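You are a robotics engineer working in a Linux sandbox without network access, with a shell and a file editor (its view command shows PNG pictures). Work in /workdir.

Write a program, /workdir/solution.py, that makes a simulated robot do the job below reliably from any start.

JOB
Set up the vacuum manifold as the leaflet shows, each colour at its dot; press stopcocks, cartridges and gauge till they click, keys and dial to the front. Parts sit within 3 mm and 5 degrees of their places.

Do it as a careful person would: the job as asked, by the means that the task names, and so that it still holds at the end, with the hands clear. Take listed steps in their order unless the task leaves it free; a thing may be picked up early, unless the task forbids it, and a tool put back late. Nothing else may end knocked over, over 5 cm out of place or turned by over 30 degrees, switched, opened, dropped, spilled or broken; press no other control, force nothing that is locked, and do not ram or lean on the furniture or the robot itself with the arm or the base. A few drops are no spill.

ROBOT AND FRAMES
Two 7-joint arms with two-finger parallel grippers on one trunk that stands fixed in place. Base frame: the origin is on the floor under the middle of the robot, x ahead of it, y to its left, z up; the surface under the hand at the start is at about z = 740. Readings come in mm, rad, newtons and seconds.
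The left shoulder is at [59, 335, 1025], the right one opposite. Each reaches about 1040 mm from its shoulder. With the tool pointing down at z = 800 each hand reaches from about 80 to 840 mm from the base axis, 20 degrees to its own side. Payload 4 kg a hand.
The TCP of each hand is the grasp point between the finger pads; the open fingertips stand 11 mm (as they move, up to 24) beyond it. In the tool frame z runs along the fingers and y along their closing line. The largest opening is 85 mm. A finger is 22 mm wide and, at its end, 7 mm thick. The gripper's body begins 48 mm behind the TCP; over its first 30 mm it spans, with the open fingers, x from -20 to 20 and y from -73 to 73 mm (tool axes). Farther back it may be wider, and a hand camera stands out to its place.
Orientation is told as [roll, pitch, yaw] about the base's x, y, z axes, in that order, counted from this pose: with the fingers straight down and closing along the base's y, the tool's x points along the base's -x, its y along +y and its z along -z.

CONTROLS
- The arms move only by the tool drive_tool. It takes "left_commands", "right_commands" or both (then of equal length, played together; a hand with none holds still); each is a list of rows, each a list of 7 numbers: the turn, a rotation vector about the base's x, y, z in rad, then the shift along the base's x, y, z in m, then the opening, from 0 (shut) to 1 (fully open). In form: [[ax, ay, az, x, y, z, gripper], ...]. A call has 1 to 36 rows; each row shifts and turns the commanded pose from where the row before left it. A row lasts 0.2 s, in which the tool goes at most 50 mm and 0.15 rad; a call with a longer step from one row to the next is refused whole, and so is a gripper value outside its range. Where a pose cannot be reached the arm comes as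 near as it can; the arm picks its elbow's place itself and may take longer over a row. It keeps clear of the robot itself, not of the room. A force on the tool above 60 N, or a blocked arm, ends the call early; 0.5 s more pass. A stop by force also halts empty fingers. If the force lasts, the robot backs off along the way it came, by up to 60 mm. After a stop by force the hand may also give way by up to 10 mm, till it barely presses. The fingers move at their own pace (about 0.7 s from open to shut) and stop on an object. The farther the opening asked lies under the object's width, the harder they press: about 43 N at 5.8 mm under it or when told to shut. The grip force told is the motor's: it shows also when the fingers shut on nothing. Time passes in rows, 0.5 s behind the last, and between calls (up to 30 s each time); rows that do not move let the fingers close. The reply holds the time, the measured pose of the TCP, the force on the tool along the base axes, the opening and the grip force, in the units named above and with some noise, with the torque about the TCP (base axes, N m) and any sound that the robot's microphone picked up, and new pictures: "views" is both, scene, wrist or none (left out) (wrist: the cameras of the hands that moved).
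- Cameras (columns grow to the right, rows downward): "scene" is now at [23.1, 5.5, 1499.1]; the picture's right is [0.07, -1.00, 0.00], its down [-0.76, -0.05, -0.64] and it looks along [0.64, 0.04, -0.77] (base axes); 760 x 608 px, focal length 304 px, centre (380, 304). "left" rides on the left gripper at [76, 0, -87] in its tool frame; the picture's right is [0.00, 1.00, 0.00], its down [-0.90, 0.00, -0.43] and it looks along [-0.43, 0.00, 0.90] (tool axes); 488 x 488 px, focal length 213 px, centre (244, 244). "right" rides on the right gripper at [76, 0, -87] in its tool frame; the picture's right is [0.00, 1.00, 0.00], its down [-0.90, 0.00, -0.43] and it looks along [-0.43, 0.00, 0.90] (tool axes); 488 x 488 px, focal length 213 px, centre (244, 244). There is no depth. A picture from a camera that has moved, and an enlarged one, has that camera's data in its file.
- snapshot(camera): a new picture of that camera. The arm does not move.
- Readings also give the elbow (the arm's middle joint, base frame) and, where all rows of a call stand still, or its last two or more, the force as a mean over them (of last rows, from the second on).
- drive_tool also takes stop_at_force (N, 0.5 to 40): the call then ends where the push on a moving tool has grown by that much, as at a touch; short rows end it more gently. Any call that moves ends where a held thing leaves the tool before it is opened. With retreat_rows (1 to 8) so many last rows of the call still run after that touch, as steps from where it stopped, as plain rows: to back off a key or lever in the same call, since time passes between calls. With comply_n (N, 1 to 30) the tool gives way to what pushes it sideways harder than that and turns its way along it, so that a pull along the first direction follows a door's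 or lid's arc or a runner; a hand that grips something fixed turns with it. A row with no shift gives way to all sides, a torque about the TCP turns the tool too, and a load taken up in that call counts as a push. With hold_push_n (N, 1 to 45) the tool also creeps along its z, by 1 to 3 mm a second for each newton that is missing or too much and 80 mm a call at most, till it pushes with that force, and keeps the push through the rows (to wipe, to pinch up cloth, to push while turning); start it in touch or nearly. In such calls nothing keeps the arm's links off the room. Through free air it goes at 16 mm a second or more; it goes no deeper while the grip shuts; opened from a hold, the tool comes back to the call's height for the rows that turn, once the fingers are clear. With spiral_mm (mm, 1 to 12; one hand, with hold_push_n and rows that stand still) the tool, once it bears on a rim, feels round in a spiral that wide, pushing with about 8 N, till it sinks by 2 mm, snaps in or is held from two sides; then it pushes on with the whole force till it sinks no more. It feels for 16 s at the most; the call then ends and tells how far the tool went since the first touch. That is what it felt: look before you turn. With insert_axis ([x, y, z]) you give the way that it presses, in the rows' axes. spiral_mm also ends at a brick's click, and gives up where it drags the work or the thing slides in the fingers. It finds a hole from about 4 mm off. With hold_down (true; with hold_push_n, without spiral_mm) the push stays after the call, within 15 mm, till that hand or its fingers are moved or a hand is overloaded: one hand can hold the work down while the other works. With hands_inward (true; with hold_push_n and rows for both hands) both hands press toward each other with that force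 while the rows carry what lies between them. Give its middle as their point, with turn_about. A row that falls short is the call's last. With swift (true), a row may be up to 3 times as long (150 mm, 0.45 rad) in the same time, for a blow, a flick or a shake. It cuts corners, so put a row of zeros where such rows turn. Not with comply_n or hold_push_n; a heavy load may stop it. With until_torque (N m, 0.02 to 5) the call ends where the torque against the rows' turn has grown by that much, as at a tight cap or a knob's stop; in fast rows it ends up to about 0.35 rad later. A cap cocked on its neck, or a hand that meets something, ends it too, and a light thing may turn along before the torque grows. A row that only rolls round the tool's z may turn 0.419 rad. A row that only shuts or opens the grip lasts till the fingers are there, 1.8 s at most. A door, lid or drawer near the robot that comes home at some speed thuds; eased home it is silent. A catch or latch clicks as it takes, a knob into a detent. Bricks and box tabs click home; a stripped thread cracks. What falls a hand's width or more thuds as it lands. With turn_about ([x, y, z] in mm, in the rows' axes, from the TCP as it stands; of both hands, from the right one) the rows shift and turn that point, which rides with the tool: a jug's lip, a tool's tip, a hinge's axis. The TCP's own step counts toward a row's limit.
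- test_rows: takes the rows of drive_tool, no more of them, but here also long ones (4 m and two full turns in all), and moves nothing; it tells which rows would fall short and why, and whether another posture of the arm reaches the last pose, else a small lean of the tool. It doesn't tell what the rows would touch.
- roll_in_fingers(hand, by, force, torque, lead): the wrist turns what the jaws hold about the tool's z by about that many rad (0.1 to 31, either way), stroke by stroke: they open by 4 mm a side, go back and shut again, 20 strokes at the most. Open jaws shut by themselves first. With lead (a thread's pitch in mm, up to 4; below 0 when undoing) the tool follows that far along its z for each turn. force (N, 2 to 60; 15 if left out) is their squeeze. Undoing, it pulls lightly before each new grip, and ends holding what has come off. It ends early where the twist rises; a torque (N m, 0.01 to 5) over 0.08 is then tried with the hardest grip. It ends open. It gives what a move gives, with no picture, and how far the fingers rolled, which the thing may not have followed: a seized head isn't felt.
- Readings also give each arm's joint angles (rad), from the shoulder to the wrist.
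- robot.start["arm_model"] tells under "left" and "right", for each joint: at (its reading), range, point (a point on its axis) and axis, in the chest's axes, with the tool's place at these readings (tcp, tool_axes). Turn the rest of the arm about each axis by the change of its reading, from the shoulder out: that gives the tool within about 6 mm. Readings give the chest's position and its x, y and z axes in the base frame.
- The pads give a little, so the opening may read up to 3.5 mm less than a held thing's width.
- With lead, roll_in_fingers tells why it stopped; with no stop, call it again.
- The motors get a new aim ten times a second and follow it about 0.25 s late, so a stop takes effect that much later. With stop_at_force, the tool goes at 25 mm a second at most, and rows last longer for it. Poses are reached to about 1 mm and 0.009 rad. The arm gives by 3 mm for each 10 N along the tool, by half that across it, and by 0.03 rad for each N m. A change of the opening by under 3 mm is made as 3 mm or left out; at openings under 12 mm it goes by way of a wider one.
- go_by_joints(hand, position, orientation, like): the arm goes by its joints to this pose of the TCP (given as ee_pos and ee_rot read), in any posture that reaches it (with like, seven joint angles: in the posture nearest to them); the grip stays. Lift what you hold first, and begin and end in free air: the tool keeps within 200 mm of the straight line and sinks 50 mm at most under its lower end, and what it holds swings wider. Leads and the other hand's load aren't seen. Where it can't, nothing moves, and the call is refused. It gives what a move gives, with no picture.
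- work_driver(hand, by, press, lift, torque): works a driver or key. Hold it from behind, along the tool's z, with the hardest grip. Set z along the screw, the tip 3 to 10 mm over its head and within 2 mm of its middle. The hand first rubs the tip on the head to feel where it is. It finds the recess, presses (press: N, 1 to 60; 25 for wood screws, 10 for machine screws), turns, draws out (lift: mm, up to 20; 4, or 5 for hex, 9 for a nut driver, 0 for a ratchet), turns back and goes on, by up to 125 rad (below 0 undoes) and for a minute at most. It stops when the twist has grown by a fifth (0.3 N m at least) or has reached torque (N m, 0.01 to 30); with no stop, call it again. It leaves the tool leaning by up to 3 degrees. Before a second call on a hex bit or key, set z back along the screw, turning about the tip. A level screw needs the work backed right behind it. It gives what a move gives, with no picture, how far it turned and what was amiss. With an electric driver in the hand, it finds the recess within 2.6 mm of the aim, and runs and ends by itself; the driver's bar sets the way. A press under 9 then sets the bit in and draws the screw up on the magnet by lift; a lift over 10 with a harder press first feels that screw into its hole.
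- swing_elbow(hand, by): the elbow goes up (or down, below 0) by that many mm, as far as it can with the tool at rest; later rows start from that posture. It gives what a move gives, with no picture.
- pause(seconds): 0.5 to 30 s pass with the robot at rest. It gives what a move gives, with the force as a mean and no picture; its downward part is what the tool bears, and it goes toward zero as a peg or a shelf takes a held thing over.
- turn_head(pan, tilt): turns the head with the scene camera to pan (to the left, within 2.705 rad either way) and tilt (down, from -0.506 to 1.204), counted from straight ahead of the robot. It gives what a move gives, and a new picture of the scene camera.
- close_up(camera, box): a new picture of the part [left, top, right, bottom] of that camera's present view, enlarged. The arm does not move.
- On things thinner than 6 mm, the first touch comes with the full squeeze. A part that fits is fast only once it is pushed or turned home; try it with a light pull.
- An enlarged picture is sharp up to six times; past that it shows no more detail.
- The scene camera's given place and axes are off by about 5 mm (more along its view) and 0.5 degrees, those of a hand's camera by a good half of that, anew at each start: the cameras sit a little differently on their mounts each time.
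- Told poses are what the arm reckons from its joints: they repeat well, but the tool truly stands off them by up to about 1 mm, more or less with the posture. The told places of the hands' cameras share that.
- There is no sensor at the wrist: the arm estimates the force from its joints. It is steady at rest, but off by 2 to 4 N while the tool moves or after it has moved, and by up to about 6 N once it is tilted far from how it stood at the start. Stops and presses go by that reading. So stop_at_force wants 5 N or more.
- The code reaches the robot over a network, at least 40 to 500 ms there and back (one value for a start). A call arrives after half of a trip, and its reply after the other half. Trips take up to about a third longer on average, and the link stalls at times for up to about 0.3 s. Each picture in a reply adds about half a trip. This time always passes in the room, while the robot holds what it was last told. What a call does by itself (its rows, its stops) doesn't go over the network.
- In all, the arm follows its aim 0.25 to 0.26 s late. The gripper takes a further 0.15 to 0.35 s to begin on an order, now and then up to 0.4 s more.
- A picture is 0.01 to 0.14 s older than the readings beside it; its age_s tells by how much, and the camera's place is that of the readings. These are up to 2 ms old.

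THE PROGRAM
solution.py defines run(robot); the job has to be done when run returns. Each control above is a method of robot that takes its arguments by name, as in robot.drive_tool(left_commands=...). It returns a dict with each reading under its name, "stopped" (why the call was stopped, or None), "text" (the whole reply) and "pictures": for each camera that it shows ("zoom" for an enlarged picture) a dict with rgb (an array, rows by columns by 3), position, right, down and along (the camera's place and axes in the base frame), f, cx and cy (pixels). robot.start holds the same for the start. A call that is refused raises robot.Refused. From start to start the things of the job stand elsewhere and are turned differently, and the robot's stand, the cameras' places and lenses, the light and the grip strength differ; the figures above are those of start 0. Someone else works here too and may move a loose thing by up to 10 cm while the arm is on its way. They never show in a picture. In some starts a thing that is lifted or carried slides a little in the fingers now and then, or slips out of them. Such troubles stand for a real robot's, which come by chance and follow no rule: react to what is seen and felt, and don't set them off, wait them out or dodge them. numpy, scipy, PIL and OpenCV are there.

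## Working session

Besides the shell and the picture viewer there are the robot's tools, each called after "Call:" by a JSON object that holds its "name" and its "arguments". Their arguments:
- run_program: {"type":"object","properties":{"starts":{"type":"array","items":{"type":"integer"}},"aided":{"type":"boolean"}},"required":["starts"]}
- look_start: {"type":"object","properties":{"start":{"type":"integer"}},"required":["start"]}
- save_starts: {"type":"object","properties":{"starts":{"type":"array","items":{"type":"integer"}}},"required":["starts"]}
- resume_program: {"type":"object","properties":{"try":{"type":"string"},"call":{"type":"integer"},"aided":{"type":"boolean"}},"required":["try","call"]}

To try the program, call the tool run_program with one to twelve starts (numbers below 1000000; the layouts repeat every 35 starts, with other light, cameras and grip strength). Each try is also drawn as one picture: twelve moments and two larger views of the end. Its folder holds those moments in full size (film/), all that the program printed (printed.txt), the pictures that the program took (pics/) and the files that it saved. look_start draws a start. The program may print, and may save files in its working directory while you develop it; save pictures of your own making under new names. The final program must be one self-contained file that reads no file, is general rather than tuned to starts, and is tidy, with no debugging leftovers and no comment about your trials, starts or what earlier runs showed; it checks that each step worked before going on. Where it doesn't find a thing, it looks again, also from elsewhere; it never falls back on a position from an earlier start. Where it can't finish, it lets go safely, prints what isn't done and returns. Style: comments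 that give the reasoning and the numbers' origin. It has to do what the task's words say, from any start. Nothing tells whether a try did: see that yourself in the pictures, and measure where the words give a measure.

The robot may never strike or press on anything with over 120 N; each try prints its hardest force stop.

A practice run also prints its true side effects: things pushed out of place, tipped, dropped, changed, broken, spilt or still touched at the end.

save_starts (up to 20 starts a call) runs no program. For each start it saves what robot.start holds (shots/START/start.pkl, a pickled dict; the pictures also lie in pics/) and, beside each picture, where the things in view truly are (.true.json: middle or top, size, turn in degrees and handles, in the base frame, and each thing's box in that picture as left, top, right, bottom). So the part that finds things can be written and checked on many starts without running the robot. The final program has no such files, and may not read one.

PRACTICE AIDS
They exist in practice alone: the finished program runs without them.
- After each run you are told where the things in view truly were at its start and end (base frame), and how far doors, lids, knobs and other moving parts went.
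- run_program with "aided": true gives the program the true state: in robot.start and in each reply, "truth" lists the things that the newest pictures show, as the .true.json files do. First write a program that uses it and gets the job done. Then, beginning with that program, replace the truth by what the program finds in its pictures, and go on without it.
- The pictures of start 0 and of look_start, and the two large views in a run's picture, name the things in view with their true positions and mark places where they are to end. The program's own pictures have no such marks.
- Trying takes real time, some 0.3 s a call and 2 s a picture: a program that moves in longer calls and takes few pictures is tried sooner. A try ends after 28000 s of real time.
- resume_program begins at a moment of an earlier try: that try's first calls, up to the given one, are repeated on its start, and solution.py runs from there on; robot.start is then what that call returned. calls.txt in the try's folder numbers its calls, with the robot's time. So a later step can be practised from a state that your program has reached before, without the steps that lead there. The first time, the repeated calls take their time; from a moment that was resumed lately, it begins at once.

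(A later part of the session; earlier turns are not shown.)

```bash
cd /workdir; cat src/c_vision.py
```

```text
# -------------------------------------------------------------------- vision
# Things are first found by their colours (search), then measured by their edges (fit).

def evidence_table():
    """How much a pixel's label speaks for (+1) or against (-1) the paint expected there."""
    table = 2 * np.eye(len(PAINT)) - 1
    for paint, label, worth in (
            ('brass', 'yellow', 1), ('blue', 'slate', -0.5), ('frost', 'glass', 1),
            ('frost', 'grey', 0.5), ('frost', 'white', 0), ('frost', 'table', -0.5),
            ('glass', 'grey', 0.5), ('glass', 'white', 0), ('white', 'glass', 0.5),
            ('white', 'grey', 0.2), ('grey', 'glass', 0.5), ('grey', 'slate', 0.5),
            ('black', 'slate', 0.7), ('black', 'grey', -0.5), ('slate', 'black', 0.7),
            ('slate', 'grey', 0.4), ('slate', 'glass', 0), ('hand', 'black', 1),
            ('hand', 'slate', 1), ('hole', 'black', 1), ('hole', 'slate', 1)):
        table[PAINT[paint], PAINT[label]] = worth
    table[PAINT['any']] = table[:, PAINT['any']] = 0
    return table.astype(np.float32)


EVIDENCE = evidence_table()


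def classify(rgb):
    """Labels each pixel. Ratios of channels are used, since shade leaves them alone."""
    r, g, b = np.moveaxis(np.log(cv2.GaussianBlur(rgb, (0, 0), 0.8) + 8), -1, 0)
    redder, bluer = r - g, b - g
    hue = np.degrees(np.arctan2(bluer + 0.04, redder))
    vivid = np.hypot(redder, bluer + 0.04) > 0.33      # the table has 0.16, the paints 0.7 up
    cool = bluer - redder + 0.25                       # table 0, glass 0.1, racks 0.25, blue 0.7 up
    light = np.exp(g) - 8
    rules = (('red', vivid & (abs(hue) < 45)), ('yellow', vivid & (abs(hue + 80) <= 35)),
             ('green', vivid & (abs(hue + 150) < 35)), ('blue', (cool > 0.58) & (hue > 90)),
             ('table', (cool < 0.055) & (light > 50)), ('black', light < 50),
             ('slate', light < 88), ('white', light > 168), ('glass', cool < 0.18))
    return np.select([rule for _, rule in rules], [PAINT[name] for name, _ in rules],
                     PAINT['grey']).astype(np.uint8)


class Camera:
    """What is known of a camera beyond its told place: its mount's error and colour cast."""

    def __init__(self, shift, turn):
        self.doubt = np.diag([shift] * 3 + [rad(turn)] * 3)
        self.mount = np.eye(4)
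        self.gain = np.ones(3)


class View:
    """One picture. `blind` is the part of the robot that may stand in it."""

    def __init__(self, picture, camera, blind):
        self.camera, self.blind = camera, blind
        self.raw = cv2.GaussianBlur(np.asarray(picture['rgb'], np.float32), (0, 0), 0.8)
        self.size = np.array(self.raw.shape[1::-1])
        axes = np.array([picture['right'], picture['down'], picture['along']]).T
        self.told = pose(picture['position'], Rotation.from_matrix(axes).as_rotvec())
        self.focal = float(picture['f'])
        self.centre = np.array([picture['cx'], picture['cy']], float) - 0.5
        self.rgb = self.labels = None

    @property
    def at(self):
        return self.told @ self.camera.mount

    def pixel(self, points):
        q = (points - origin(self.at)) @ self.at[:3, :3]
        return self.centre + self.focal * q[..., :2] / np.maximum(q[..., 2:], 1)

    def rays(self, pixels):
        q = (pixels - self.centre) / self.focal
        return unit(np.concatenate([q, np.ones_like(q[..., :1])], -1)) @ self.at[:3, :3].T

    def on_level(self, pixels, z):
        rays = self.rays(pixels)
        return origin(self.at) + rays * (z - self.at[2, 3]) / np.minimum(rays[..., 2:], -1e-3)

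    def inside(self, pixels):
        return ((pixels > 3) & (pixels < self.size - 4)).all(-1)

    def shows(self, thing):
        """Whether the thing can be measured here. A vial seen along its axis is all but invisible,
        and from close by the chamber shows one end only, through its own glass."""
        sight = thing.middle - origin(self.at)
        if thing.kind == 'vial' and abs(unit(sight) @ thing.at[:3, 2]) > np.cos(rad(18)):
            return False
        return self.inside(self.pixel(thing.middle)) and (thing.kind != 'chamber' or norm(sight) > 180)

    def scale(self, point):
        """Pixels per mm at this point."""
        return self.focal / max((point - origin(self.at)) @ self.at[:3, 2], 1)

    def within(self, shape, low, high):
        """The solids that may show between these two pixels."""
        q = self.pixel(shape.corners())
        return shape[((q.max(1) > low) & (q.min(1) < high)).all(-1)]

    def balance(self, scene):
        """Takes out exposure and colour cast, by the table and the white things in view."""
        q = np.stack(np.meshgrid(*np.linspace(4, self.size - 5, 36).T), -1).reshape(-1, 2)
        _, paint, expected = (scene + self.blind).cast(origin(self.at), self.rays(q))
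        seen = self.raw[q[:, 1].astype(int), q[:, 0].astype(int)] + 1
        table = (paint == PAINT['table']) & in_work_area(self.on_level(q, TABLE_Z))
        white = (paint == PAINT['white']) & (expected[:, 1] > 190)
        for known in (table, table | white):
            if known.sum() > 100:
                self.camera.gain = np.median(expected[known] / seen[known], 0)
                break
        self.rgb = self.raw * self.camera.gain.astype(np.float32)
        self.labels = classify(self.rgb)
        return self

    def unexplained(self, known):
        """The labels, with all wiped that the known solids account for."""
        labels = np.pad(self.labels[1:-1, 1:-1], 1, constant_values=PAINT['any'])
        known = self.within(known + self.blind, 0, self.size)
        for paint in np.unique(known.paint):
            cover = np.zeros_like(labels)
            for corners in known[known.paint == paint].corners():
                if ((corners - origin(self.at)) @ self.at[:3, 2]).min() > 5:
                    hull = cv2.convexHull(self.pixel(corners).astype(np.int32))
                    cv2.fillConvexPoly(cover, hull, 1)
            cover = cv2.dilate(cover, np.ones((5, 5), np.uint8)) > 0
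            if paint != PAINT['hand']:
                cover &= (EVIDENCE[paint] > 0)[labels]
            labels[cover] = PAINT['any']
        return labels


WORK_AREA = np.array([(300, -450), (960, 680)])     # the part of the table the hands can serve


def in_work_area(points):
    return ((points[..., :2] > WORK_AREA[0]) & (points[..., :2] < WORK_AREA[1])).all(-1)


def template(view, thing, at):
    """Points on what shows of the thing and on the table round it, with their paints.
    Each paint has the same say; but a part's own colour has as much as all the others, and a
    big thing's small colour marks share one."""
    shape, eye = thing.shape.moved(at), origin(view.at)
    rng = np.random.default_rng(0)
    solid = np.resize(np.flatnonzero(shape.paint != PAINT['hole']), 900)
    aims, luck = rng.uniform(-1, 1, (900, 3)), rng.random(900)
    # A third of the aims stray up to 7 mm outside, and some of those past a long thing's ends.
    aims[:, 0] = np.where((luck < 0.05) & (shape.half[solid, 0] > 100), np.sign(aims[:, 0]), aims[:, 0])
    aims *= shape.half[solid] + 7 * (luck[:, None] < 0.35)
    aims = carry(shape.at[solid], aims[:, None])[:, 0]
    rays = unit(aims - eye)
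    depth, paint, _ = shape.cast(eye, rays)
    depth = np.where(np.isfinite(depth), depth, (TABLE_Z - eye[2]) / np.minimum(rays[:, 2], -1e-3))
    mute = [PAINT['any'], PAINT['hole']] + [PAINT['table']] * (thing.host is not None)
    own, marks = PAINT.get(thing.colour), [PAINT[colour] for colour in COLOURS[:4]]
    group = np.where(np.isin(paint, marks) & (paint != own), -1, paint)
    kinds = [p for p in np.unique(group) if (group == p).sum() > 5 and p not in mute]
    if own in kinds and len(kinds) > 1:
        kinds = [p for other in kinds if other != own for p in (own, other)]
    # The paints take turns, so that the first few points already tell a lot.
    pools = {p: itertools.cycle(np.flatnonzero(group == p)) for p in kinds}
    order = np.array([next(pools[p]) for p in itertools.islice(itertools.cycle(kinds), 140)], int)
    return (eye + rays * depth[:, None])[order] - origin(at), paint[order]


def matches(view, labels, thing, stances, places, slack=0):
    """The best of all stances (poses), each shifted to all places, as (score, pose), best first.
    A score runs from -1 to 1 and is 0 for what is hidden. A paint may show `slack` mm off its
    place. Most places are dropped after a few points."""
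    paints = np.unique([*thing.shape.paint, PAINT['table']])
    reach = np.ones((2 * int(slack * view.scale(places.mean(0))) + 1,) * 2, np.uint8)
    worth = np.array([cv2.dilate(EVIDENCE[paint][labels], reach) for paint in paints])
    results = []
    for stance in stances:
        points, paint = template(view, thing, pose(places.mean(0)) @ stance)
        layer = np.searchsorted(paints, paint)
        spots, total = places + origin(stance), np.zeros(len(places))
        for a, b in ((0, 10), (10, 26), (26, 60), (60, None)):
            keep = np.argsort(-total, kind='stable')[:max(len(total) // 6, 60) if a else None]
            spots, total = spots[keep], total[keep]
            q = np.clip(np.rint(view.pixel(spots[:, None] + points[a:b])), 0, view.size - 1).astype(int)
            total += worth[layer[a:b], q[..., 1], q[..., 0]].sum(1)
        results += zip(total / max(len(points), 1), pose(spots) @ attitude(stance))
    return sorted(results, key=lambda result: -result[0])


def search(view, labels, thing, stances, places, step):
    """The best (score, pose), for places `step` mm apart. The five best matches that differ
    are gone over again more finely."""
    leads = []
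    for _, at in matches(view, labels, thing, stances, places, 0.8 * step):
        if len(leads) < 5 and all(norm(origin(at) - origin(lead)) > 15 or
                                  norm(rotvec(at @ inv(lead))) > 0.3 for lead in leads):
            leads.append(at)
    turns = spin(rad(sorted(np.arange(-6, 7, 1.5), key=abs) if thing.size > 100 else [0]))
    return max((matches(view, labels, thing, turns @ attitude(at), grid(origin(at), 2 * step, 1))[0]
                for at in leads), key=lambda result: result[0])


def likeliest(view, labels, shape, poses):
    """The pose that accounts for the most pixels. Unlike a template, this tells a hidden key
    from one that shows."""
    q = view.pixel(carry(poses, shape.corners().reshape(-1, 3))).reshape(-1, 2)
    q = np.stack(np.meshgrid(*np.linspace(q.min(0), q.max(0), 50).T), -1).reshape(-1, 2)
    q = np.clip(q, 0, view.size - 1).astype(int)
    paints = np.array([shape.moved(at).cast(origin(view.at), view.rays(q))[1] for at in poses])
    worth = EVIDENCE[paints, labels[q[:, 1], q[:, 0]]] * (paints != PAINT['table'])
    return poses[worth.sum(1).argmax()]


def grid(centre, radius, step):
    ticks = np.arange(-(radius // step), radius // step + 1) * step
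    offsets = np.stack(np.meshgrid(ticks, ticks, [0.0]), -1).reshape(-1, 3)
    offsets = offsets[np.argsort(norm(offsets), kind='stable')]     # ties go to the middle
    return centre + offsets[norm(offsets) <= radius * 1.05]


# Points of a thing's model, the normals (in the camera's frame) of the planes through the eye in
# which they were seen, their worth, and the worth of all that were looked for.
Sighting = namedtuple('Sighting', 'view thing points normals worth sought')


def edges(view, thing, others, span):
    """Looks for the thing's edges within `span` pixels of where they are expected."""
    eye, shape, scale = origin(view.at), thing.placed, view.scale(origin(thing.at))
    points, ways, curves = shape.outline(eye, 4 / scale)
    q = view.pixel(points)
    points, ways, curves, q = (a[view.inside(q)] for a in (points, ways, curves, q))
    if not len(q):
        return Sighting(view, thing, points, points, np.zeros(0), 0)
    along = unit(view.pixel(points + 0.01 * ways) - q)
    across = along[:, ::-1] * (-1, 1)
    # An edge counts if nothing hides it and its two sides should differ in colour.
    scene = shape + view.within(others + view.blind, q.min(0) - 2, q.max(0) + 2)
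    depth, paint, colour = (np.split(a, 2) for a in scene.cast(
        eye, view.rays(np.vstack([q + 1.5 * across, q - 1.5 * across]))))
    contrast = colour[0] - colour[1]
    bulge = np.sqrt(3 * curves / scale) / np.maximum(norm(np.cross(ways, unit(points - eye))), 0.1)
    use = ((np.minimum(*depth) > norm(points - eye) - 1 - 5 / scale - bulge) & (norm(contrast) > 10)
           & ~np.isin(paint, [PAINT['any'], PAINT['hand']]).any(0))
    # Glass bends and mirrors what is behind it: of such things only a band's edges, and a flat
    # pane's against the table, are quite as modelled.
    plain = (np.isin(paint, PAINT.get(thing.colour)).any(0)
             | np.isin(paint, [PAINT['table'], PAINT['glass']]).all(0))
    worth = use * np.where(plain | (thing.kind not in ('vial', 'chamber')), 1, 0.15)
    # Points on parallel edges err alike, so each direction counts as 20 readings at the most.
    direction = abs(ways @ thing.at[:3, :3]).argmax(1)
    worth *= 20 / np.maximum(np.bincount(direction, worth, 3), 20)[direction]
    points, q, along, across, contrast, worth = (
        a[use] for a in (points, q, along, across, contrast, worth))
    if not len(q):
        return Sighting(view, thing, points, points, worth, 0)
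    steps = np.arange(-span - 1, span + 2)
    line = q[:, None] + steps[:, None] * across[:, None]
    profile = sum(cv2.remap(view.rgb, (line + k * along[:, None]).astype(np.float32), None,
                            cv2.INTER_LINEAR, borderMode=cv2.BORDER_REPLICATE)
                  for k in (-1.2, 0, 1.2)) / 3
    slope = np.gradient(dot(profile, unit(contrast)[:, None]), axis=1)[:, 1:-1]
    before, here, after = slope[:, :-2], slope[:, 1:-1], slope[:, 2:]
    merit = np.where((here >= before) & (here >= after), np.sqrt(np.maximum(here, 0)), 0)
    pick = np.arange(len(q)), (merit * np.exp(-(steps[2:-2] / span) ** 2 / 0.72)).argmax(1)
    before, here, after = before[pick], here[pick], after[pick]
    offset = steps[2:-2][pick[1]] + np.clip(
        0.5 * (before - after) / np.minimum(before - 2 * here + after, -1e-6), -0.5, 0.5)
    seen = (merit[pick] > 0) & (here > np.maximum(1, 0.04 * norm(contrast)))
    q = q + offset[:, None] * across
    normals = unit(np.cross(view.rays(q), view.rays(q + along)))
    return Sighting(view, thing, carry(inv(thing.at), points[seen]), normals[seen] @ view.at[:3, :3],
                    worth[seen], worth.sum())


def freedom(at, slides, turns, about=None):
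    """The small motions open to a thing, as columns in its own frame; each is given in the
    room's axes, as long as it is likely to be."""
    lever = np.zeros(3) if about is None else origin(at) - about
    columns = [(s, np.zeros(3)) for s in slides] + [(np.cross(w, lever), w) for w in turns]
    return (np.array(columns, float) @ at[:3, :3]).reshape(-1, 6).T


def fit(views, loose, others, spans, cameras=(), leads=()):
    """Moves the loose things ({thing: freedom}) and the cameras' mounts till the models' edges
    lie on the pictures'. Each round looks for them anew, but the first may be given as `leads`.
    Gives for each thing the share of its edges found within 1.5 pixels."""
    motions = {**loose, **{camera: camera.doubt for camera in cameras}}
    ends = np.cumsum([0] + [m.shape[1] for m in motions.values()])
    cells = {key: slice(a, b) for key, a, b in zip(motions, ends, ends[1:])}
    starts = {key: key.at if key in loose else key.mount for key in motions}
    state = np.zeros(ends[-1])
    for span in spans:
        sightings, leads = leads or [
            edges(view, thing, union([others] + [t.placed for t in loose if t is not thing]), span)
            for view, thing in itertools.product(views, loose)], ()
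        for _ in range(4):
            # Gauss-Newton with Cauchy weights; a reading is good to a sixth of the span.
            stiffness, pull = np.eye(len(state)), -state
            tally = {thing: np.zeros(2) for thing in loose}
            for view, thing, points, normals, worth, sought in sightings:
                link = inv(view.at) @ thing.at
                seen = carry(link, points)
                normals = normals * (view.focal / np.maximum(seen[:, 2:], 1))
                miss, own = dot(seen, normals), normals @ link[:3, :3]
                slopes = np.zeros((len(miss), len(state)))
                slopes[:, cells[thing]] = np.c_[own, np.cross(points, own)] @ loose[thing]
                if view.camera in cells:
                    slopes[:, cells[view.camera]] = -np.c_[
                        normals, np.cross(seen, normals)] @ view.camera.doubt
                weight = worth / ((span / 6) ** 2 + miss ** 2)
                stiffness += slopes.T * weight @ slopes
                pull = pull - slopes.T @ (weight * miss)
                tally[thing] += worth[abs(miss) < 1.5].sum(), sought
            state = state + np.linalg.solve(stiffness, pull)
            for key, motion in motions.items():
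                moved = starts[key] @ pose(*np.split(motion @ state[cells[key]], 2))
                setattr(key, 'at' if key in loose else 'mount', moved)
    return {thing: found / max(sought, 10) for thing, (found, sought) in tally.items()}
```

```bash
cd /workdir; cat src/d_plan.py src/e_hand.py
```

```text
# ------------------------------------------------------------------ planning

DOWN = spin(np.pi, Y)                       # the tool with its fingers down, closing along y
UPPER_ARM, FOREARM, WRIST_TO_TCP = 421, 314, 310        # from the robot's arm model
LENS = (76, 0, -87)                         # the hand's camera in the tool's frame


def wrist_of(tools):
    return origin(tools) - WRIST_TO_TCP * tools[..., :3, 2]


def posture(shoulder, tools):
    """For an arm with its elbow up: the wrist as seen from the shoulder, the wrist's bend, and
    the last joint's twist, which is 0 with the camera on the outer side."""
    wrist = wrist_of(tools) - shoulder
    stretch, way = norm(wrist)[..., None], unit(wrist)
    cosine = np.clip((FOREARM ** 2 + stretch ** 2 - UPPER_ARM ** 2) / (2 * FOREARM * stretch), -1, 1)
    forearm = way * cosine - unit(Z - way * way[..., 2:]) * np.sqrt(1 - cosine ** 2)
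    x, y, z = (dot(forearm, tools[..., :3, i]) for i in range(3))
    return wrist, np.arccos(np.clip(z, -1, 1)), np.arctan2(y, x)


def strain(shoulder, tools):
    """A cost that is 0 in easy postures and infinite past the limits of fine control: an arm
    all but straight, a wrist over the shoulder, near the trunk or unbent, a joint at its end."""
    wrist, bend, twist = posture(shoulder, tools)
    excess = np.maximum(0, [(value - easy) / (limit - easy) for value, easy, limit in (
        (norm(wrist), 640, 715), (norm(wrist[..., :2]), 400, 320), (wrist[..., 0], 280, 180),
        (bend, 0.7, 0.45), (bend, 1.6, 1.9), (abs(twist), rad(90), rad(145)),
        (tilt(tools @ DOWN), 0, rad(61)))])
    return np.where(excess.max(0) > 1, np.inf, 2 * (excess ** 2).sum(0))


def between(shoulder, start, end):
    """Poses on a way that swings the wrist round the shoulder, and that turns the last joint
    the way it can go, which need not be the shorter one."""
    ends = np.array([start, end])
    wrist, _, twist = posture(shoulder, ends)
    bearing = np.arctan2(wrist[:, 1], wrist[:, 0])
    local = spin(-bearing) @ attitude(ends)
    lean = unit(np.cross(-Z, local[:, :3, 2])) * tilt(local @ DOWN)[:, None]
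    yaw = heading(pose(turn=-lean) @ local)
    values = np.c_[bearing, norm(wrist[:, :2]), origin(ends)[:, 2], twist + wrapped(yaw - twist), lean]
    count = 2 + int(max(norm(origin(end) - origin(start)) / 35, abs(np.diff(values[:, 3]))[0] / 0.1,
                        norm(rotvec(inv(start) @ end)) / 0.1))
    bearing, radius, height, yaw, *lean = np.linspace(*values, count).T
    turns = spin(bearing) @ pose(turn=np.transpose(lean)) @ spin(yaw) @ spin(np.pi, X)
    spots = (shoulder + radius[:, None] * spin(bearing)[:, :3, 0] + WRIST_TO_TCP * turns[:, :3, 2])
    return pose(np.c_[spots[:, :2], height]) @ turns


def pinches(width, bearings, leans, depth):
    """Tool poses that pinch the z axis, with the fingertips' lowest corner at height 0.
    A leaning pad is set so that the axis enters it within `depth` of that height."""
    side = np.where(leans < 0, -1.0, 1.0)[:, None]
    aside = np.minimum(11 * np.cos(leans), depth / np.maximum(np.tan(abs(leans)), 1e-6))[:, None]
    corner = -11 * side * X + finger_reach(width) * Z
    tools = pose(side * aside * X) @ spin(leans, Y) @ DOWN @ pose(-corner)
    return (spin(bearings)[:, None] @ tools).reshape(-1, 4, 4)


ACROSS, ALONG, ANY_WAY = rad([0, 180]), rad([90, 270]), circle(24)
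LEANS = rad(np.arange(-52.5, 53, 7.5))
# `spot` is where the fingertips end, in the part's frame: as deep as leaves them clear of its
# seat. `widths` are the opening when holding and when coming or going. In a grip that is not
# `firm` the part swings when it is pushed.
Grip = namedtuple('Grip', 'spot widths bearings cost leans depth firm', defaults=(0, LEANS, 2, True))
GRIPS = {
    'vial': [Grip((0, 0, 28), (18, 26), ANY_WAY), Grip((0, 0, 38), (18, 26), ANY_WAY, 1)],
    'chamber': [Grip((x, 0, 45), (58, 66), ACROSS, abs(x) / 15) for x in (0, -20, 20, -40, 40)],
    'plate': [Grip((x, 0, 6.8), (58, 66), ACROSS, abs(x) / 15) for x in (0, -20, 20, -40, 40)] + [
        Grip((STATION['blue'], 0, 18.8), (13, 21), ANY_WAY, 4)],
    # The key is too narrow to bear a pad. The fingers go beside it, and open only so far as
    # the next station leaves room; else they take the collar above it.
    'stopcock': [Grip((0, 0, 12), (13.6, 18.5), ALONG),
                 Grip((0, 0, 25.8), (13.6, 21), ANY_WAY, 1, depth=0.5, firm=False)],
    'gauge': [Grip((0, 0, 32), (16, 24), ACROSS), Grip((0, 0, 33), (44, 52), ALONG, 2)],
    # From a lean of 30 degrees on, the pads pass under the flange and hold the barrel along
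    # 20 mm; else they meet the flange alone.
    'cartridge': [Grip((0, 0, 15), (15, 27), ANY_WAY, 0, LEANS[abs(LEANS) > rad(29)], 5.5),
                  Grip((0, 0, 22), (15, 27), ANY_WAY, 0.5, LEANS[abs(LEANS) > rad(44)], 5.5),
                  Grip((0, 0, 45), (20.8, 28), ANY_WAY, firm=False)]}
# Tool poses in a part's frame, with the grip and the cost of each.
Options = namedtuple('Options', 'tools grips costs')


def spread(grips):
    """All the tool poses that these grips allow."""
    groups = [pose(g.spot) @ pinches(g.widths[0], g.bearings, g.leans, g.depth) for g in grips]
    grips = [grip for grip, group in zip(grips, groups) for _ in group]
    return Options(np.concatenate(groups), grips, np.array([grip.cost for grip in grips], float))


@lru_cache
def upright_grasps(kind):
    tools, grips, costs = spread(GRIPS[kind])
    # The camera should see the part's foot, which the gauge's case hides up to 35 degrees.
    slant = np.arccos(unit(carry(tools, [LENS])[:, 0])[:, 2])
    need = {'gauge': 38, 'plate': 0, 'chamber': 0}.get(kind, 25)
    return Options(tools, grips, costs + np.clip((rad(need) - slant) / rad(12), 0, 1.5))


def for_pushing(options):
    """The options with a cost on weak grips that outweighs a stopover."""
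    return options._replace(costs=options.costs + [11 * (not grip.firm) for grip in options.grips])


def pokes(thing):
    """Ways to press on a part's top: flat with shut fingers, or else with the edge of the
    fingertips, held 6 mm apart so that they bear on the rim and not in the bore."""
    top = (0, 0, thing.height)
    return spread([Grip(top, (0, 0), ANY_WAY, 0, rad([0]), 1),
                   Grip(top, (6, 6), ANY_WAY, 2, rad([-30, -15, 15, 30]), 0)])


def grasps(thing):
    return upright_grasps(thing.kind)


@lru_cache
def hand_skin(*widths):
    """Points on the fingers and on the rest of the hand, at all these openings."""
    return (np.vstack([fingers_shape(width).skin(4) for width in widths]),
            wrist_shape(max(widths)).skin(13))


class Heights:
    """Maps of how high things stand, each grown sideways by a margin. A hand that is above them
    can also come and go straight down and up."""

    MARGINS = (2, 4, 8, 15, 25)
    CORNER, SIZE = np.array([100, -700]), np.array([1100, 1600])

    def __init__(self, shape, leaflet):
        self.to_leaflet = inv(leaflet.at)
        self.maps = {m: np.full(self.SIZE[::-1], TABLE_Z, np.float32) for m in self.MARGINS}
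        # A solid whose top slopes is drawn in terraces: each reaches out to the next corners down.
        terraces = []
        for corners in shape.corners():
            tops = np.unique(corners[:, 2].round())[::-1]
            for top, below in zip(tops, tops[1:] if len(tops) > 1 else tops):
                terraces.append((min(top + 0.5, corners[:, 2].max()), corners[corners[:, 2] > below - 0.6]))
        for top, corners in sorted(terraces, key=lambda terrace: terrace[0]):
            hull = cv2.convexHull(np.rint((corners[:, :2] - self.CORNER) * 16).astype(np.int32))
            for margin, heights in self.maps.items():
                cv2.fillConvexPoly(heights, hull, top, shift=4)
                cv2.polylines(heights, [hull], True, top, 2 * margin - 1, shift=4)

    def lift(self, points, margin):
        """How far these points have to rise to be above everything."""
        cell = np.clip(np.rint(points[..., :2] - self.CORNER), 0, self.SIZE - 1).astype(int)
        # The leaflet's slope is carried on sideways, 80 mm farther back, to fence off the wall
        # and what stands along it.
        x, y, _ = np.moveaxis(carry(self.to_leaflet, points), -1, 0)
        slope = TABLE_Z + (y + margin + 5 - 80 * (abs(x) > 216 + margin)) / np.tan(LEAFLET_LEAN)
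        ground = np.maximum(self.maps[margin][cell[..., 1], cell[..., 0]], slope)
        return (ground - points[..., 2]).max(-1)

    def crowding(self, tool, widths):
        """A cost for how close the hand comes to other things while it shuts or opens."""
        fingers, wrist = (carry(tool, skin) for skin in hand_skin(*widths))
        for near, far, cost in zip(self.MARGINS, self.MARGINS[1:], (np.inf, 3, 1.2, 0.4)):
            if self.lift(fingers, near) > -1.2 or self.lift(wrist, far) > -5:
                return cost
        return 0


Plan = namedtuple('Plan', 'cost hand grasp grip goal')


def best_plan(hand, heights, start, goals, options, penalty=0):
    """The cheapest grasp and goal to take a part from `start` (None if it is in the hand).
    Crowding is slow to work out, so it is added in the order of the other costs."""
    tools, grips, costs = options
    total = costs + strain(hand.shoulder, goals[:, None] @ tools) + np.reshape(penalty, (-1, 1))
    if start is not None:
        total += strain(hand.shoulder, start @ tools)
    best, known = Plan(np.inf, hand, None, None, None), {}
    for g, t in zip(*np.unravel_index(np.argsort(total, axis=None), total.shape)):
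        cost = total[g, t]
        if cost >= best.cost:
            break
        for at in (start, goals[g]):
            if at is not None and cost < best.cost:
                tool = at @ tools[t]
                key = (tool.round(2) + 0.0).tobytes(), grips[t].widths
                if key not in known:
                    known[key] = heights.crowding(tool, grips[t].widths)
                cost += known[key]
        if cost < best.cost:
            best = Plan(cost, hand, tools[t], grips[t], g)
    return best

# --------------------------------------------------------------------- hands

class Trouble(Exception):
    """A step did not work. The room's model is left so that it can be tried again."""


class Link:
    """Calls the robot, and keeps its latest readings and the clicks that it has heard."""

    def __init__(self, robot):
        self.robot, self.readings, self.clicks = robot, dict(robot.start), 0

    def __call__(self, control, **arguments):
        try:
            reply = getattr(self.robot, control)(**arguments)
        except self.robot.Refused as refusal:
            raise Trouble(f'{control} was refused: {refusal}') from refusal
        self.readings.update(reply)
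        self.clicks += any(line.startswith('heard') and ('snap' in line or 'click' in line)
                           for line in reply['text'].splitlines())
        return reply


class Hand:
    FULL_WIDTH = 85
    GIVE = 0.7          # mm that the arm yields for each newton, as measured pressing down

    def __init__(self, link, side):
        self.link, self.side = link, side
        self.sign = 1 if side == 'left' else -1
        self.shoulder = np.array([59, 335 * self.sign, 1025])
        self.camera = Camera(shift=3, turn=0.35)
        self.lens = View(link.readings['pictures'][side], self.camera, None)
        self.eye = inv(self.at) @ self.lens.told
        self.opening = self.FULL_WIDTH
        # The thing held, its pose in the tool's frame, and the kind of grip.
        self.load = self.hold = self.style = None
        # Out of the other hand's way, out of the head's view, and short of the side wall.
        spot, yaw = ((380, 560, 1000), 215) if side == 'left' else ((420, -330, 1000), 180)
        self.rest = pose(spot, rad(yaw) * Z) @ DOWN

    def reading(self, name):
        return np.array(self.link.readings[f'{self.side}_{name}'], float)

    @property
    def at(self):
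        turn = Rotation.from_euler('xyz', self.reading('ee_rot')).as_rotvec()
        return pose(self.reading('ee_pos'), turn) @ DOWN

    @property
    def width(self):
        return float(self.reading('grip_width'))

    @property
    def force(self):
        return self.reading('contact_force')

    @property
    def rolls(self):
        """Whether the fingers hold a stopcock's or port's round stem, which they don't square."""
        return self.width < 14.5

    @property
    def resting(self):
        return norm(origin(self.at) - origin(self.rest)) < 20

    @property
    def shape(self):
        return fingers_shape(self.width) + wrist_shape(self.width)

    def rows(self, poses, step=45):
        """Rows that lead through these poses, by at most `step` mm and 0.14 rad a row."""
        rows = []
        for a, b in zip(poses, poses[1:]):
            turn, shift = rotvec(b @ inv(a)), origin(b) - origin(a)
            count = int(max(norm(shift) / step, norm(turn) / 0.14)) + 1
            rows += [[*(turn / count), *(shift / count / 1000), self.opening / self.FULL_WIDTH]] * count
        return rows

    def drive(self, rows, **options):
        """Plays the rows; tells why they were cut short, if they were."""
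        stopped = None
        while rows and not stopped:
            commands = {f'{self.side}_commands': np.array(rows[:36]).tolist()}
            stopped = self.link('drive_tool', views='none', **commands, **options)['stopped']
            rows = rows[36:]
        if self.load:
            self.load.at = self.at @ self.hold
            if self.width < self.style.widths[0] / 3 or 'left the tool' in (stopped or ''):
                thing, self.load = self.load, None
                thing.found = False
                raise Trouble(f'the {thing.name} slipped out of the fingers')
        return stopped

    def take(self, thing, grip):
        self.load, self.hold, self.style = thing, inv(self.at) @ thing.at, grip
        thing.host = None

    def shift(self, by, step=45, **options):
        return self.drive(self.rows([np.eye(4), pose(by)], step), **options)

    def settle(self, goal, tries=3):
        """Closes in on a pose nearby. The motors' aims come in steps of 1 mm and 0.5 degrees,
        so half of that is as near as it is sure to get."""
        for _ in range(tries):
            miss = origin(goal) - origin(self.at)
            if max(*abs(miss[:2]), abs(miss[2]) / 2) < 0.55 and norm(rotvec(goal @ inv(self.at))) < 0.01:
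                return
            if self.drive(self.rows([self.at, goal], 20)):
                raise Trouble(f'the {self.side} hand was stopped')
        if norm(origin(goal) - origin(self.at)) > 2.5:
            raise Trouble(f'the {self.side} hand does not get there')

    def grip(self, opening):
        self.opening = min(opening, self.FULL_WIDTH)
        self.shift((0, 0, 0))

    def sink(self, height):
        """Goes down till it bears with 8 N on something that is expected at about this height.
        The stop makes the arm give way, so that it is left with no load, sideways or down."""
        way = pose(np.outer([self.at[2, 3], min(self.at[2, 3], height + 10), height - 12], Z))
        if not self.drive(self.rows(way[:2], 5) + self.rows(way[1:], 2), stop_at_force=8):
            self.shift((self.at[2, 3] - height + 12) * Z, 8)

    def unload(self, free):
        """Backs off till the push is gone; `free` is the force read before the touch."""
        for _ in range(4):
            push = (self.force - free)[2]
            if push < 3:
                return
            self.shift(0.9 * self.GIVE * push * Z, 8)

    def wiggle(self, radius):
        """Bears down with about 9 N while it goes twice round a small circle, and eases off."""
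        turn = np.arange(17) * np.pi / 4
        way = np.c_[radius * np.cos(turn), radius * np.sin(turn), np.maximum(-3 * np.arange(17), -12)]
        start = origin(self.at)
        aim = origin(self.at) if self.drive(self.rows(pose([0 * Z, *way, way[-1] * Z]))) else start + way[-1] * Z
        self.shift((origin(self.at) - aim) * Z, 8)

    def press(self, free, most, lowest):
        """Pushes down by about 4 N at a time till something clicks, the push is at its most,
        or the hand is under the height `lowest`; then backs off. Tells whether it clicked."""
        clicks, start, aim = self.link.clicks, origin(self.at), origin(self.at)
        for _ in range(25):
            push, at = self.force - free, origin(self.at)
            if self.link.clicks > clicks or push[2] > most or at[2] < lowest:
                break
            # The arm swerves under load, which shows as a side force or as a drift; both are
            # steered against, to keep the push straight.
            step = np.append((0.15 * push + 0.6 * (start - at))[:2], -3)
            aim = origin(self.at) if self.shift(step, 3) else aim + step
        self.shift(origin(self.at) - aim, 8)
        self.unload(free)
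        return self.link.clicks > clicks

    def unwind(self):
        """The last joint starts near one end of its range; this brings it to the middle."""
        spot = np.maximum(origin(self.at), (-np.inf, -np.inf, 1000))
        bearing = np.arctan2(*(spot - self.shoulder)[1::-1])
        self.link('go_by_joints', hand=self.side, position=spot.tolist(),
                  orientation=[0, 0, float(wrapped(bearing + np.pi))],
                  like=[float(-self.sign * bearing), 0.5, 0, 1.5, 0, 1.2, 0])

    def raise_elbow(self):
        """The elbow drifts sideways as the hand turns; the planning counts on it being up."""
        way = unit(wrist_of(self.at) - self.shoulder)
        elbow = self.reading('elbow') - self.shoulder
        if abs(unit(elbow - way * (elbow @ way)) @ unit(np.cross(way, Z))) > np.sin(rad(20)):
            self.link('swing_elbow', hand=self.side, by=150)

    def picture(self, points=None):
        """The whole view, or the square that holds these points, enlarged up to three times."""
        if points is None:
            return self.link('snapshot', camera=self.side)['pictures'][self.side]
        self.lens.told = self.at @ self.eye
        q, full = self.lens.pixel(points), self.lens.size.min()
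        side = int(np.clip(np.ptp(q, axis=0).max(), full / 3, full))
        corner = np.clip((q.min(0) + q.max(0) - side) / 2, 0, full - side).astype(int)
        frame = [*corner.tolist(), *(corner + side).tolist()]
        return self.link('close_up', camera=self.side, box=frame)['pictures']['zoom']
```

```bash
cd /workdir; cat src/f_room.py
```

```text
# ---------------------------------------------------------------------- room

# A thing counts as found from this colour score and this share of its edges on. Right matches
# come to about twice as much; wrong ones fail at least one of the two.
SURE_SCORE, SURE_EDGES = 0.2, 0.45


def level(at, slide=6, turn=5):
    """The freedom of something that stands at a known height."""
    return freedom(at, [slide * X, slide * Y], [rad(turn) * Z])


class Room:
    """Knows where everything is, keeps that up to date, and moves the hands through it."""

    def __init__(self, link):
        self.link = link
        self.hands = [Hand(link, side) for side in ('left', 'right')]
        self.camera = Camera(shift=6, turn=0.5)
        self.base, self.plate = Thing('base', base_shape()), Thing('plate', plate_shape())
        self.chamber, self.gauge = Thing('chamber', chamber_shape()), Thing('gauge', gauge_shape())
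        self.leaflet = Thing('leaflet', leaflet_shape())
        self.racks = [Thing('rack', rack_shape(length)) for length in SLOTS]
        self.vials, self.stopcocks, self.cartridges = (
            [Thing(kind, shape(colour), colour) for colour in COLOURS] for kind, shape in (
                ('vial', vial_shape), ('stopcock', stopcock_shape), ('cartridge', cartridge_shape)))
        # In the order in which they are looked for: what is found can't be taken for the rest.
        self.things = [self.base, self.plate, self.leaflet, *self.racks, self.gauge,
                       *self.stopcocks, *self.cartridges, self.chamber, *self.vials]

    # ---- the model

    def solids(self, without=()):
        return union(t.placed for t in self.things if t.known and t not in without)

    def stack(self, thing):
        """The thing with all that stands in it."""
        return [thing] + [t for t in self.things if t.found and t.host and t.host.rests_on(thing)]

    def move(self, thing, to):
        change = to @ inv(thing.at)
        for member in self.stack(thing):
            member.at = change @ member.at

    def whole(self, thing):
        """A stand-in that has the shape of the thing's whole stack."""
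        shape = union(t.shape.moved(inv(thing.at) @ t.at) for t in self.stack(thing))
        return thing.copy(shape)

    def holder(self, thing):
        return next((hand for hand in self.hands if hand.load is thing), None)

    def heights(self, hand, without=()):
        other = self.hands[hand is self.hands[0]]
        return Heights(self.solids([hand.load, *without]) + other.shape.moved(other.rest),
                       self.leaflet)

    # ---- moving

    def clear_height(self, hand, heights, tools, *openings):
        """How far the hand with its load has to rise from these poses to pass over everything."""
        points = np.vstack(hand_skin(round(hand.width), *openings))
        if hand.load:
            points = np.vstack([points, carry(hand.hold, hand.load.shape.skin(6))])
        return heights.lift(carry(tools, points), 15) + 15

    def travel(self, hand, goal, opening=None):
        """Goes straight up, across at a clear height and straight down."""
        other = self.hands[hand is self.hands[0]]
        if goal is not hand.rest and not other.resting:
            self.travel(other, other.rest)
        way = between(hand.shoulder, hand.at, goal)
        opening = hand.opening if opening is None else opening
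        lift = self.clear_height(hand, self.heights(hand), way, opening or round(hand.width))
        cruise = np.max((way[:, 2, 3] + lift)[lift > 0], initial=0)
        if cruise > 1150:
            raise Trouble(f'there is no way for the {hand.side} hand')
        way[:, 2, 3] = np.maximum(way[:, 2, 3], cruise)
        # The arm rounds corners off, so it waits a row at each.
        step = 30 if hand.load else 45
        rows = hand.rows([hand.at, way[0], way[0]], step)
        hand.opening = opening
        stopped = hand.drive(rows + hand.rows([*way, way[-1], goal], step))
        if stopped or norm(origin(hand.at) - origin(goal)) > 10:
            raise Trouble(f'the {hand.side} hand did not get there ({stopped})')
        hand.raise_elbow()

    def park(self):
        for hand in self.hands:
            if not hand.resting:
                self.travel(hand, hand.rest)

    # ---- looking

    def view(self, hand, points=None):
        picture = hand.picture(points)
        return View(picture, hand.camera, hand.shape.moved(hand.at)).balance(self.solids())

    def overview(self):
        """The table as the head sees it, enlarged four times, put together from six tiles."""
        self.park()
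        tiles = [[self.link('close_up', camera='scene', box=[u, v, u + 190, v + 152])['pictures']['zoom']
                  for u in (95, 285, 475)] for v in (140, 292)]
        picture = dict(tiles[0][0], rgb=np.vstack([np.hstack([t['rgb'] for t in row]) for row in tiles]))
        blind = union(hand.shape.moved(hand.at) for hand in self.hands)
        return View(picture, self.camera, blind).balance(self.solids())

    def viewpoint(self, hand, thing, attitudes):
        """(cost, tool pose) for a good look at a thing: near, in the clear part of the picture,
        and from about 40 degrees off the vertical, since a vial's band shows only from the side."""
        middle, reach = thing.middle, 140 + 0.4 * thing.size
        spots = np.vstack([grid(middle + height * Z, 150, 50) for height in (60, 100, 140, 180)])
        tools = (pose(spots)[:, None] @ attitudes).reshape(-1, 4, 4)
        eyes = tools @ hand.eye
        sight = middle - origin(eyes)
        right, down, along = (dot(sight, eyes[:, :3, i]) for i in range(3))
        slant = np.arccos(-unit(sight)[:, 2])
        along = np.maximum(along, 1)
        cost = (strain(hand.shoulder, tools) + ((norm(sight) - reach) / 50) ** 2
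                + ((slant - rad(38)) / rad(8 if thing.kind == 'vial' else 14)) ** 2
                + (right / along / 0.4) ** 2 + ((down / along + 0.2) / 0.25) ** 2)
        heights, skin = self.heights(hand), thing.placed.skin(thing.size / 8)
        others = self.solids([hand.load, *self.stack(thing)])
        load = hand.load.shape.moved(hand.hold) if hand.load else union([])
        best = np.inf, None
        for i in np.argsort(cost)[:80]:
            if cost[i] >= best[0]:
                break
            if self.clear_height(hand, heights, tools[i], hand.FULL_WIDTH) <= 0:
                rays = skin - origin(eyes[i])
                screens = others + load.moved(tools[i])
                hidden = screens.cast(origin(eyes[i]), unit(rays))[0] < norm(rays) - 3
                best = min(best, (cost[i] + 8 * hidden.mean(), tools[i]), key=lambda b: b[0])
        return best

    def look_at(self, thing, hand=None, twists=(-60, 0, 60)):
        """Takes a hand to where it sees the thing well; gives that hand."""
        options = []
        for hand in [hand] if hand else self.hands:
            outward = spin(np.arctan2(*(thing.middle - hand.shoulder)[1::-1]))
            attitudes = np.array([outward @ spin(rad(lean), Y) @ spin(rad(180 + twist)) @ DOWN
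                                  for lean in (15, 0, -15, -30, -45) for twist in twists])
            options.append((*self.viewpoint(hand, thing, attitudes), hand))
        _, tool, hand = min(options, key=lambda option: option[0] + 2 * option[2].resting)
        if tool is None:
            raise Trouble(f'there is no view of the {thing.name}')
        self.travel(hand, tool)
        return hand

    def trial(self, view, thing, motions, reach):
        """(share of edges found, pose) of a fit that starts up to `reach` mm off."""
        # A rack's shadow looks much like the rack, so what stands in it is measured with it.
        copy = self.whole(thing) if thing.kind == 'rack' else thing.copy()
        span = int(np.clip(reach * view.scale(thing.middle), 4, 30))
        shares = fit([view], {copy: motions}, self.solids(self.stack(thing) if thing.kind == 'rack' else [thing]), (span, span, max(span // 2, 4), 4, 3))
        return shares[copy], copy.at

    def measure(self, view, thing, motions, reach=3, least=SURE_EDGES):
        """Moves the thing to where it fits the view; tells whether it does."""
        share, at = self.trial(view, thing, motions, reach)
        if share > least:
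            self.move(thing, at)
        return share > least

    def spot(self, view, thing, stances, places, step, least=(SURE_SCORE, SURE_EDGES)):
        """Searches by colours, then fits the edges; tells whether the thing was found."""
        before, labels = thing.at, view.unexplained(self.solids(self.stack(thing)))
        score, at = search(view, labels, self.whole(thing), stances, places, step)
        if score < least[0]:
            return False
        self.move(thing, at)
        found, thing.found = thing.found, True
        if self.measure(view, thing, level(at), 2 + thing.size / 30, least[1]):
            return True
        self.move(thing, before)
        thing.found = found
        return False

    def track(self, view, thing, radius):
        """Looks for a thing within this distance of where it was: by its edges alone, which
        also works where it shows only in part, and unless that fits well, by its colours too."""
        share, at = self.trial(view, thing, level(thing.at), min(radius, 3 + thing.size / 60))
        if share < 0.8 and self.spot(view, thing, [attitude(thing.at)], grid(origin(thing.at), radius, 2),
                                     2, least=(0.1, max(share, SURE_EDGES))):
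            return True
        if share > SURE_EDGES:
            self.move(thing, at)
        return share > SURE_EDGES

    def find_key(self, view, stopcock):
        """A stopcock fits fairly well whichever way its small key points, so all ways are tried."""
        share, before = self.trial(view, stopcock, level(stopcock.at), 2)
        stopcock.at = likeliest(view, view.labels, stopcock.shape, before @ spin(circle(36)))
        if not self.measure(view, stopcock, level(stopcock.at), 2, least=share + 0.07):
            stopcock.at = before

    def review(self, view):
        """Marks as lost whatever this view shows to be gone from its place."""
        for thing in self.things:
            if thing.found and not thing.host and not self.holder(thing) and view.shows(thing):
                labels = view.unexplained(self.solids(self.stack(thing)))
                score, _ = matches(view, labels, self.whole(thing), [attitude(thing.at)],
                                   grid(origin(thing.at), 6, 1.5))[0]
                thing.found = score > -0.2

    def find(self, view, thing, least=(SURE_SCORE, SURE_EDGES)):
        """Looks all over the table for a thing that stands on it."""
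        step = 3 if thing.size < 100 else 6
        places = grid(np.append(WORK_AREA.mean(0), TABLE_Z), 700, step)
        stances = spin(np.zeros(1) if thing.kind in ROUND else circle(60))
        if thing is self.leaflet:
            places, stances = places + 200 * X, spin(rad(np.arange(-120, -59, 3)))
        places = places[(in_work_area(places) | (thing is self.leaflet))
                        & view.inside(view.pixel(places))]
        if thing is not self.leaflet and self.leaflet.found:
            free = Heights(self.solids(), self.leaflet).lift(places[:, None], 2) < 1
            places = places[free]
        return len(places) > 0 and self.spot(view, thing, stances, places, step, least)

    def find_rack(self, view, rack, parts):
        """Finds a rack as it is stocked, and which part is in which slot. It takes three of
        them to make sure of a rack."""
        def slot(x, part):
            return pose((x, 0, RACK_TOP - ENTRY[part.kind]))

        holes = SLOTS[round(rack.size)]
        if not rack.found:
            # The long rack is told from the short one, and end from end, by its gauge.
            bare = rack.copy(rack.shape + union(t.shape.moved(slot(holes[-1], t))
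                                                for t in parts if t is self.gauge))
            if not self.find(view, bare, least=(SURE_SCORE, 0)):
                return
            rack.at = bare.at
        labels = view.unexplained(self.solids([rack, *parts]))
        for part in parts:
            part.host = rack
        best = [[matches(view, labels, part, [attitude(rack.at)],
                         grid(origin(rack.at @ slot(x, part)), 15, 1.5), 1)[0] for x in holes]
                for part in parts]
        scores = np.array([[score for score, _ in row] for row in best])
        pairs = [(i, k) for i, k in zip(*linear_sum_assignment(-scores)) if scores[i, k] > SURE_SCORE]
        if len(pairs) < 3:
            return
        offsets = [origin(best[i][k][1]) - origin(rack.at @ slot(holes[k], parts[i])) for i, k in pairs]
        rack.found = True
        self.move(rack, pose(np.median(offsets, 0)) @ rack.at)
        for i, k in pairs:
            parts[i].home = Seat(rack, slot(holes[k], parts[i]), turns=24)
            parts[i].at, parts[i].found = parts[i].home.at, True
        self.measure(view, rack, level(rack.at), reach=5)

    def take_stock(self, view):
        """Looks in this view for all that is not known."""
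        stock = dict(zip(self.racks, ([self.gauge, *self.stopcocks], self.cartridges)))
        for thing in self.things:
            if any(part.home is None for part in stock.get(thing, ())):
                self.find_rack(view, thing, stock[thing])
            elif not thing.found and (thing.home or thing.kind not in PUSH_FITS):
                self.find(view, thing)

    def missing(self, wanted=None):
        return [thing for thing in wanted or self.things if not thing.found]

    def survey(self, wanted=None):
        """Looks for all that is not known: with the head, then from the hands till the wanted
        things are found. Gives the head's view."""
        overview = self.overview()
        self.review(overview)
        self.take_stock(overview)
        for x, y in ((480, 420), (740, 420), (740, 150), (480, 150), (480, -180), (740, -180)):
            if not self.missing(wanted):
                break
            hand = self.look_at(Thing('table', rod(130, (0, 1), 'any'), at=pose((x, y, TABLE_Z))))
            self.take_stock(self.view(hand))
        if self.missing(wanted):
            raise Trouble('not found: ' + ', '.join(thing.name for thing in self.missing(wanted)))
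        return overview

    def calibrate(self):
        """Works out how the three cameras sit. Seen with a hand turned three ways, the base
        seems to wander by that camera's offset; the fit stops that. Tells whether it worked."""
        views = [self.survey([self.base, self.leaflet])]
        for hand, twist in itertools.product(self.hands, (-75, 0, 75)):
            self.look_at(self.base, hand, [twist])
            views.append(self.view(hand, self.base.placed.corners().reshape(-1, 3)))
        self.park()
        base, rest, leads = self.base.copy(), self.solids([self.base]), []
        for view in views:
            _, base.at = search(view, view.unexplained(rest), base, [attitude(self.base.at)],
                                grid(origin(self.base.at), 30, 2), 2)
            adrift = freedom(base.at, 4 * np.eye(3), rad(0.7) * np.eye(3))
            if fit([view], {base: adrift}, rest, (14, 10, 6, 4))[base] > SURE_EDGES:
                leads.append(edges(view, base, rest, 3))
        base.at, cameras = self.base.at, [self.camera] + [hand.camera for hand in self.hands]
        # What the head saw before it was calibrated is up to 20 mm off.
        for thing in self.things:
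            thing.found, thing.host, thing.home = False, None, None
        # The base's edges lie close side by side, so each view keeps to those that it has matched
        # by itself till the cameras nearly agree.
        return len(leads) >= len(views) - 1 and fit(
            views, {base: level(base.at)}, rest, (60, 6, 4, 3), cameras, leads)[base] > SURE_EDGES
```

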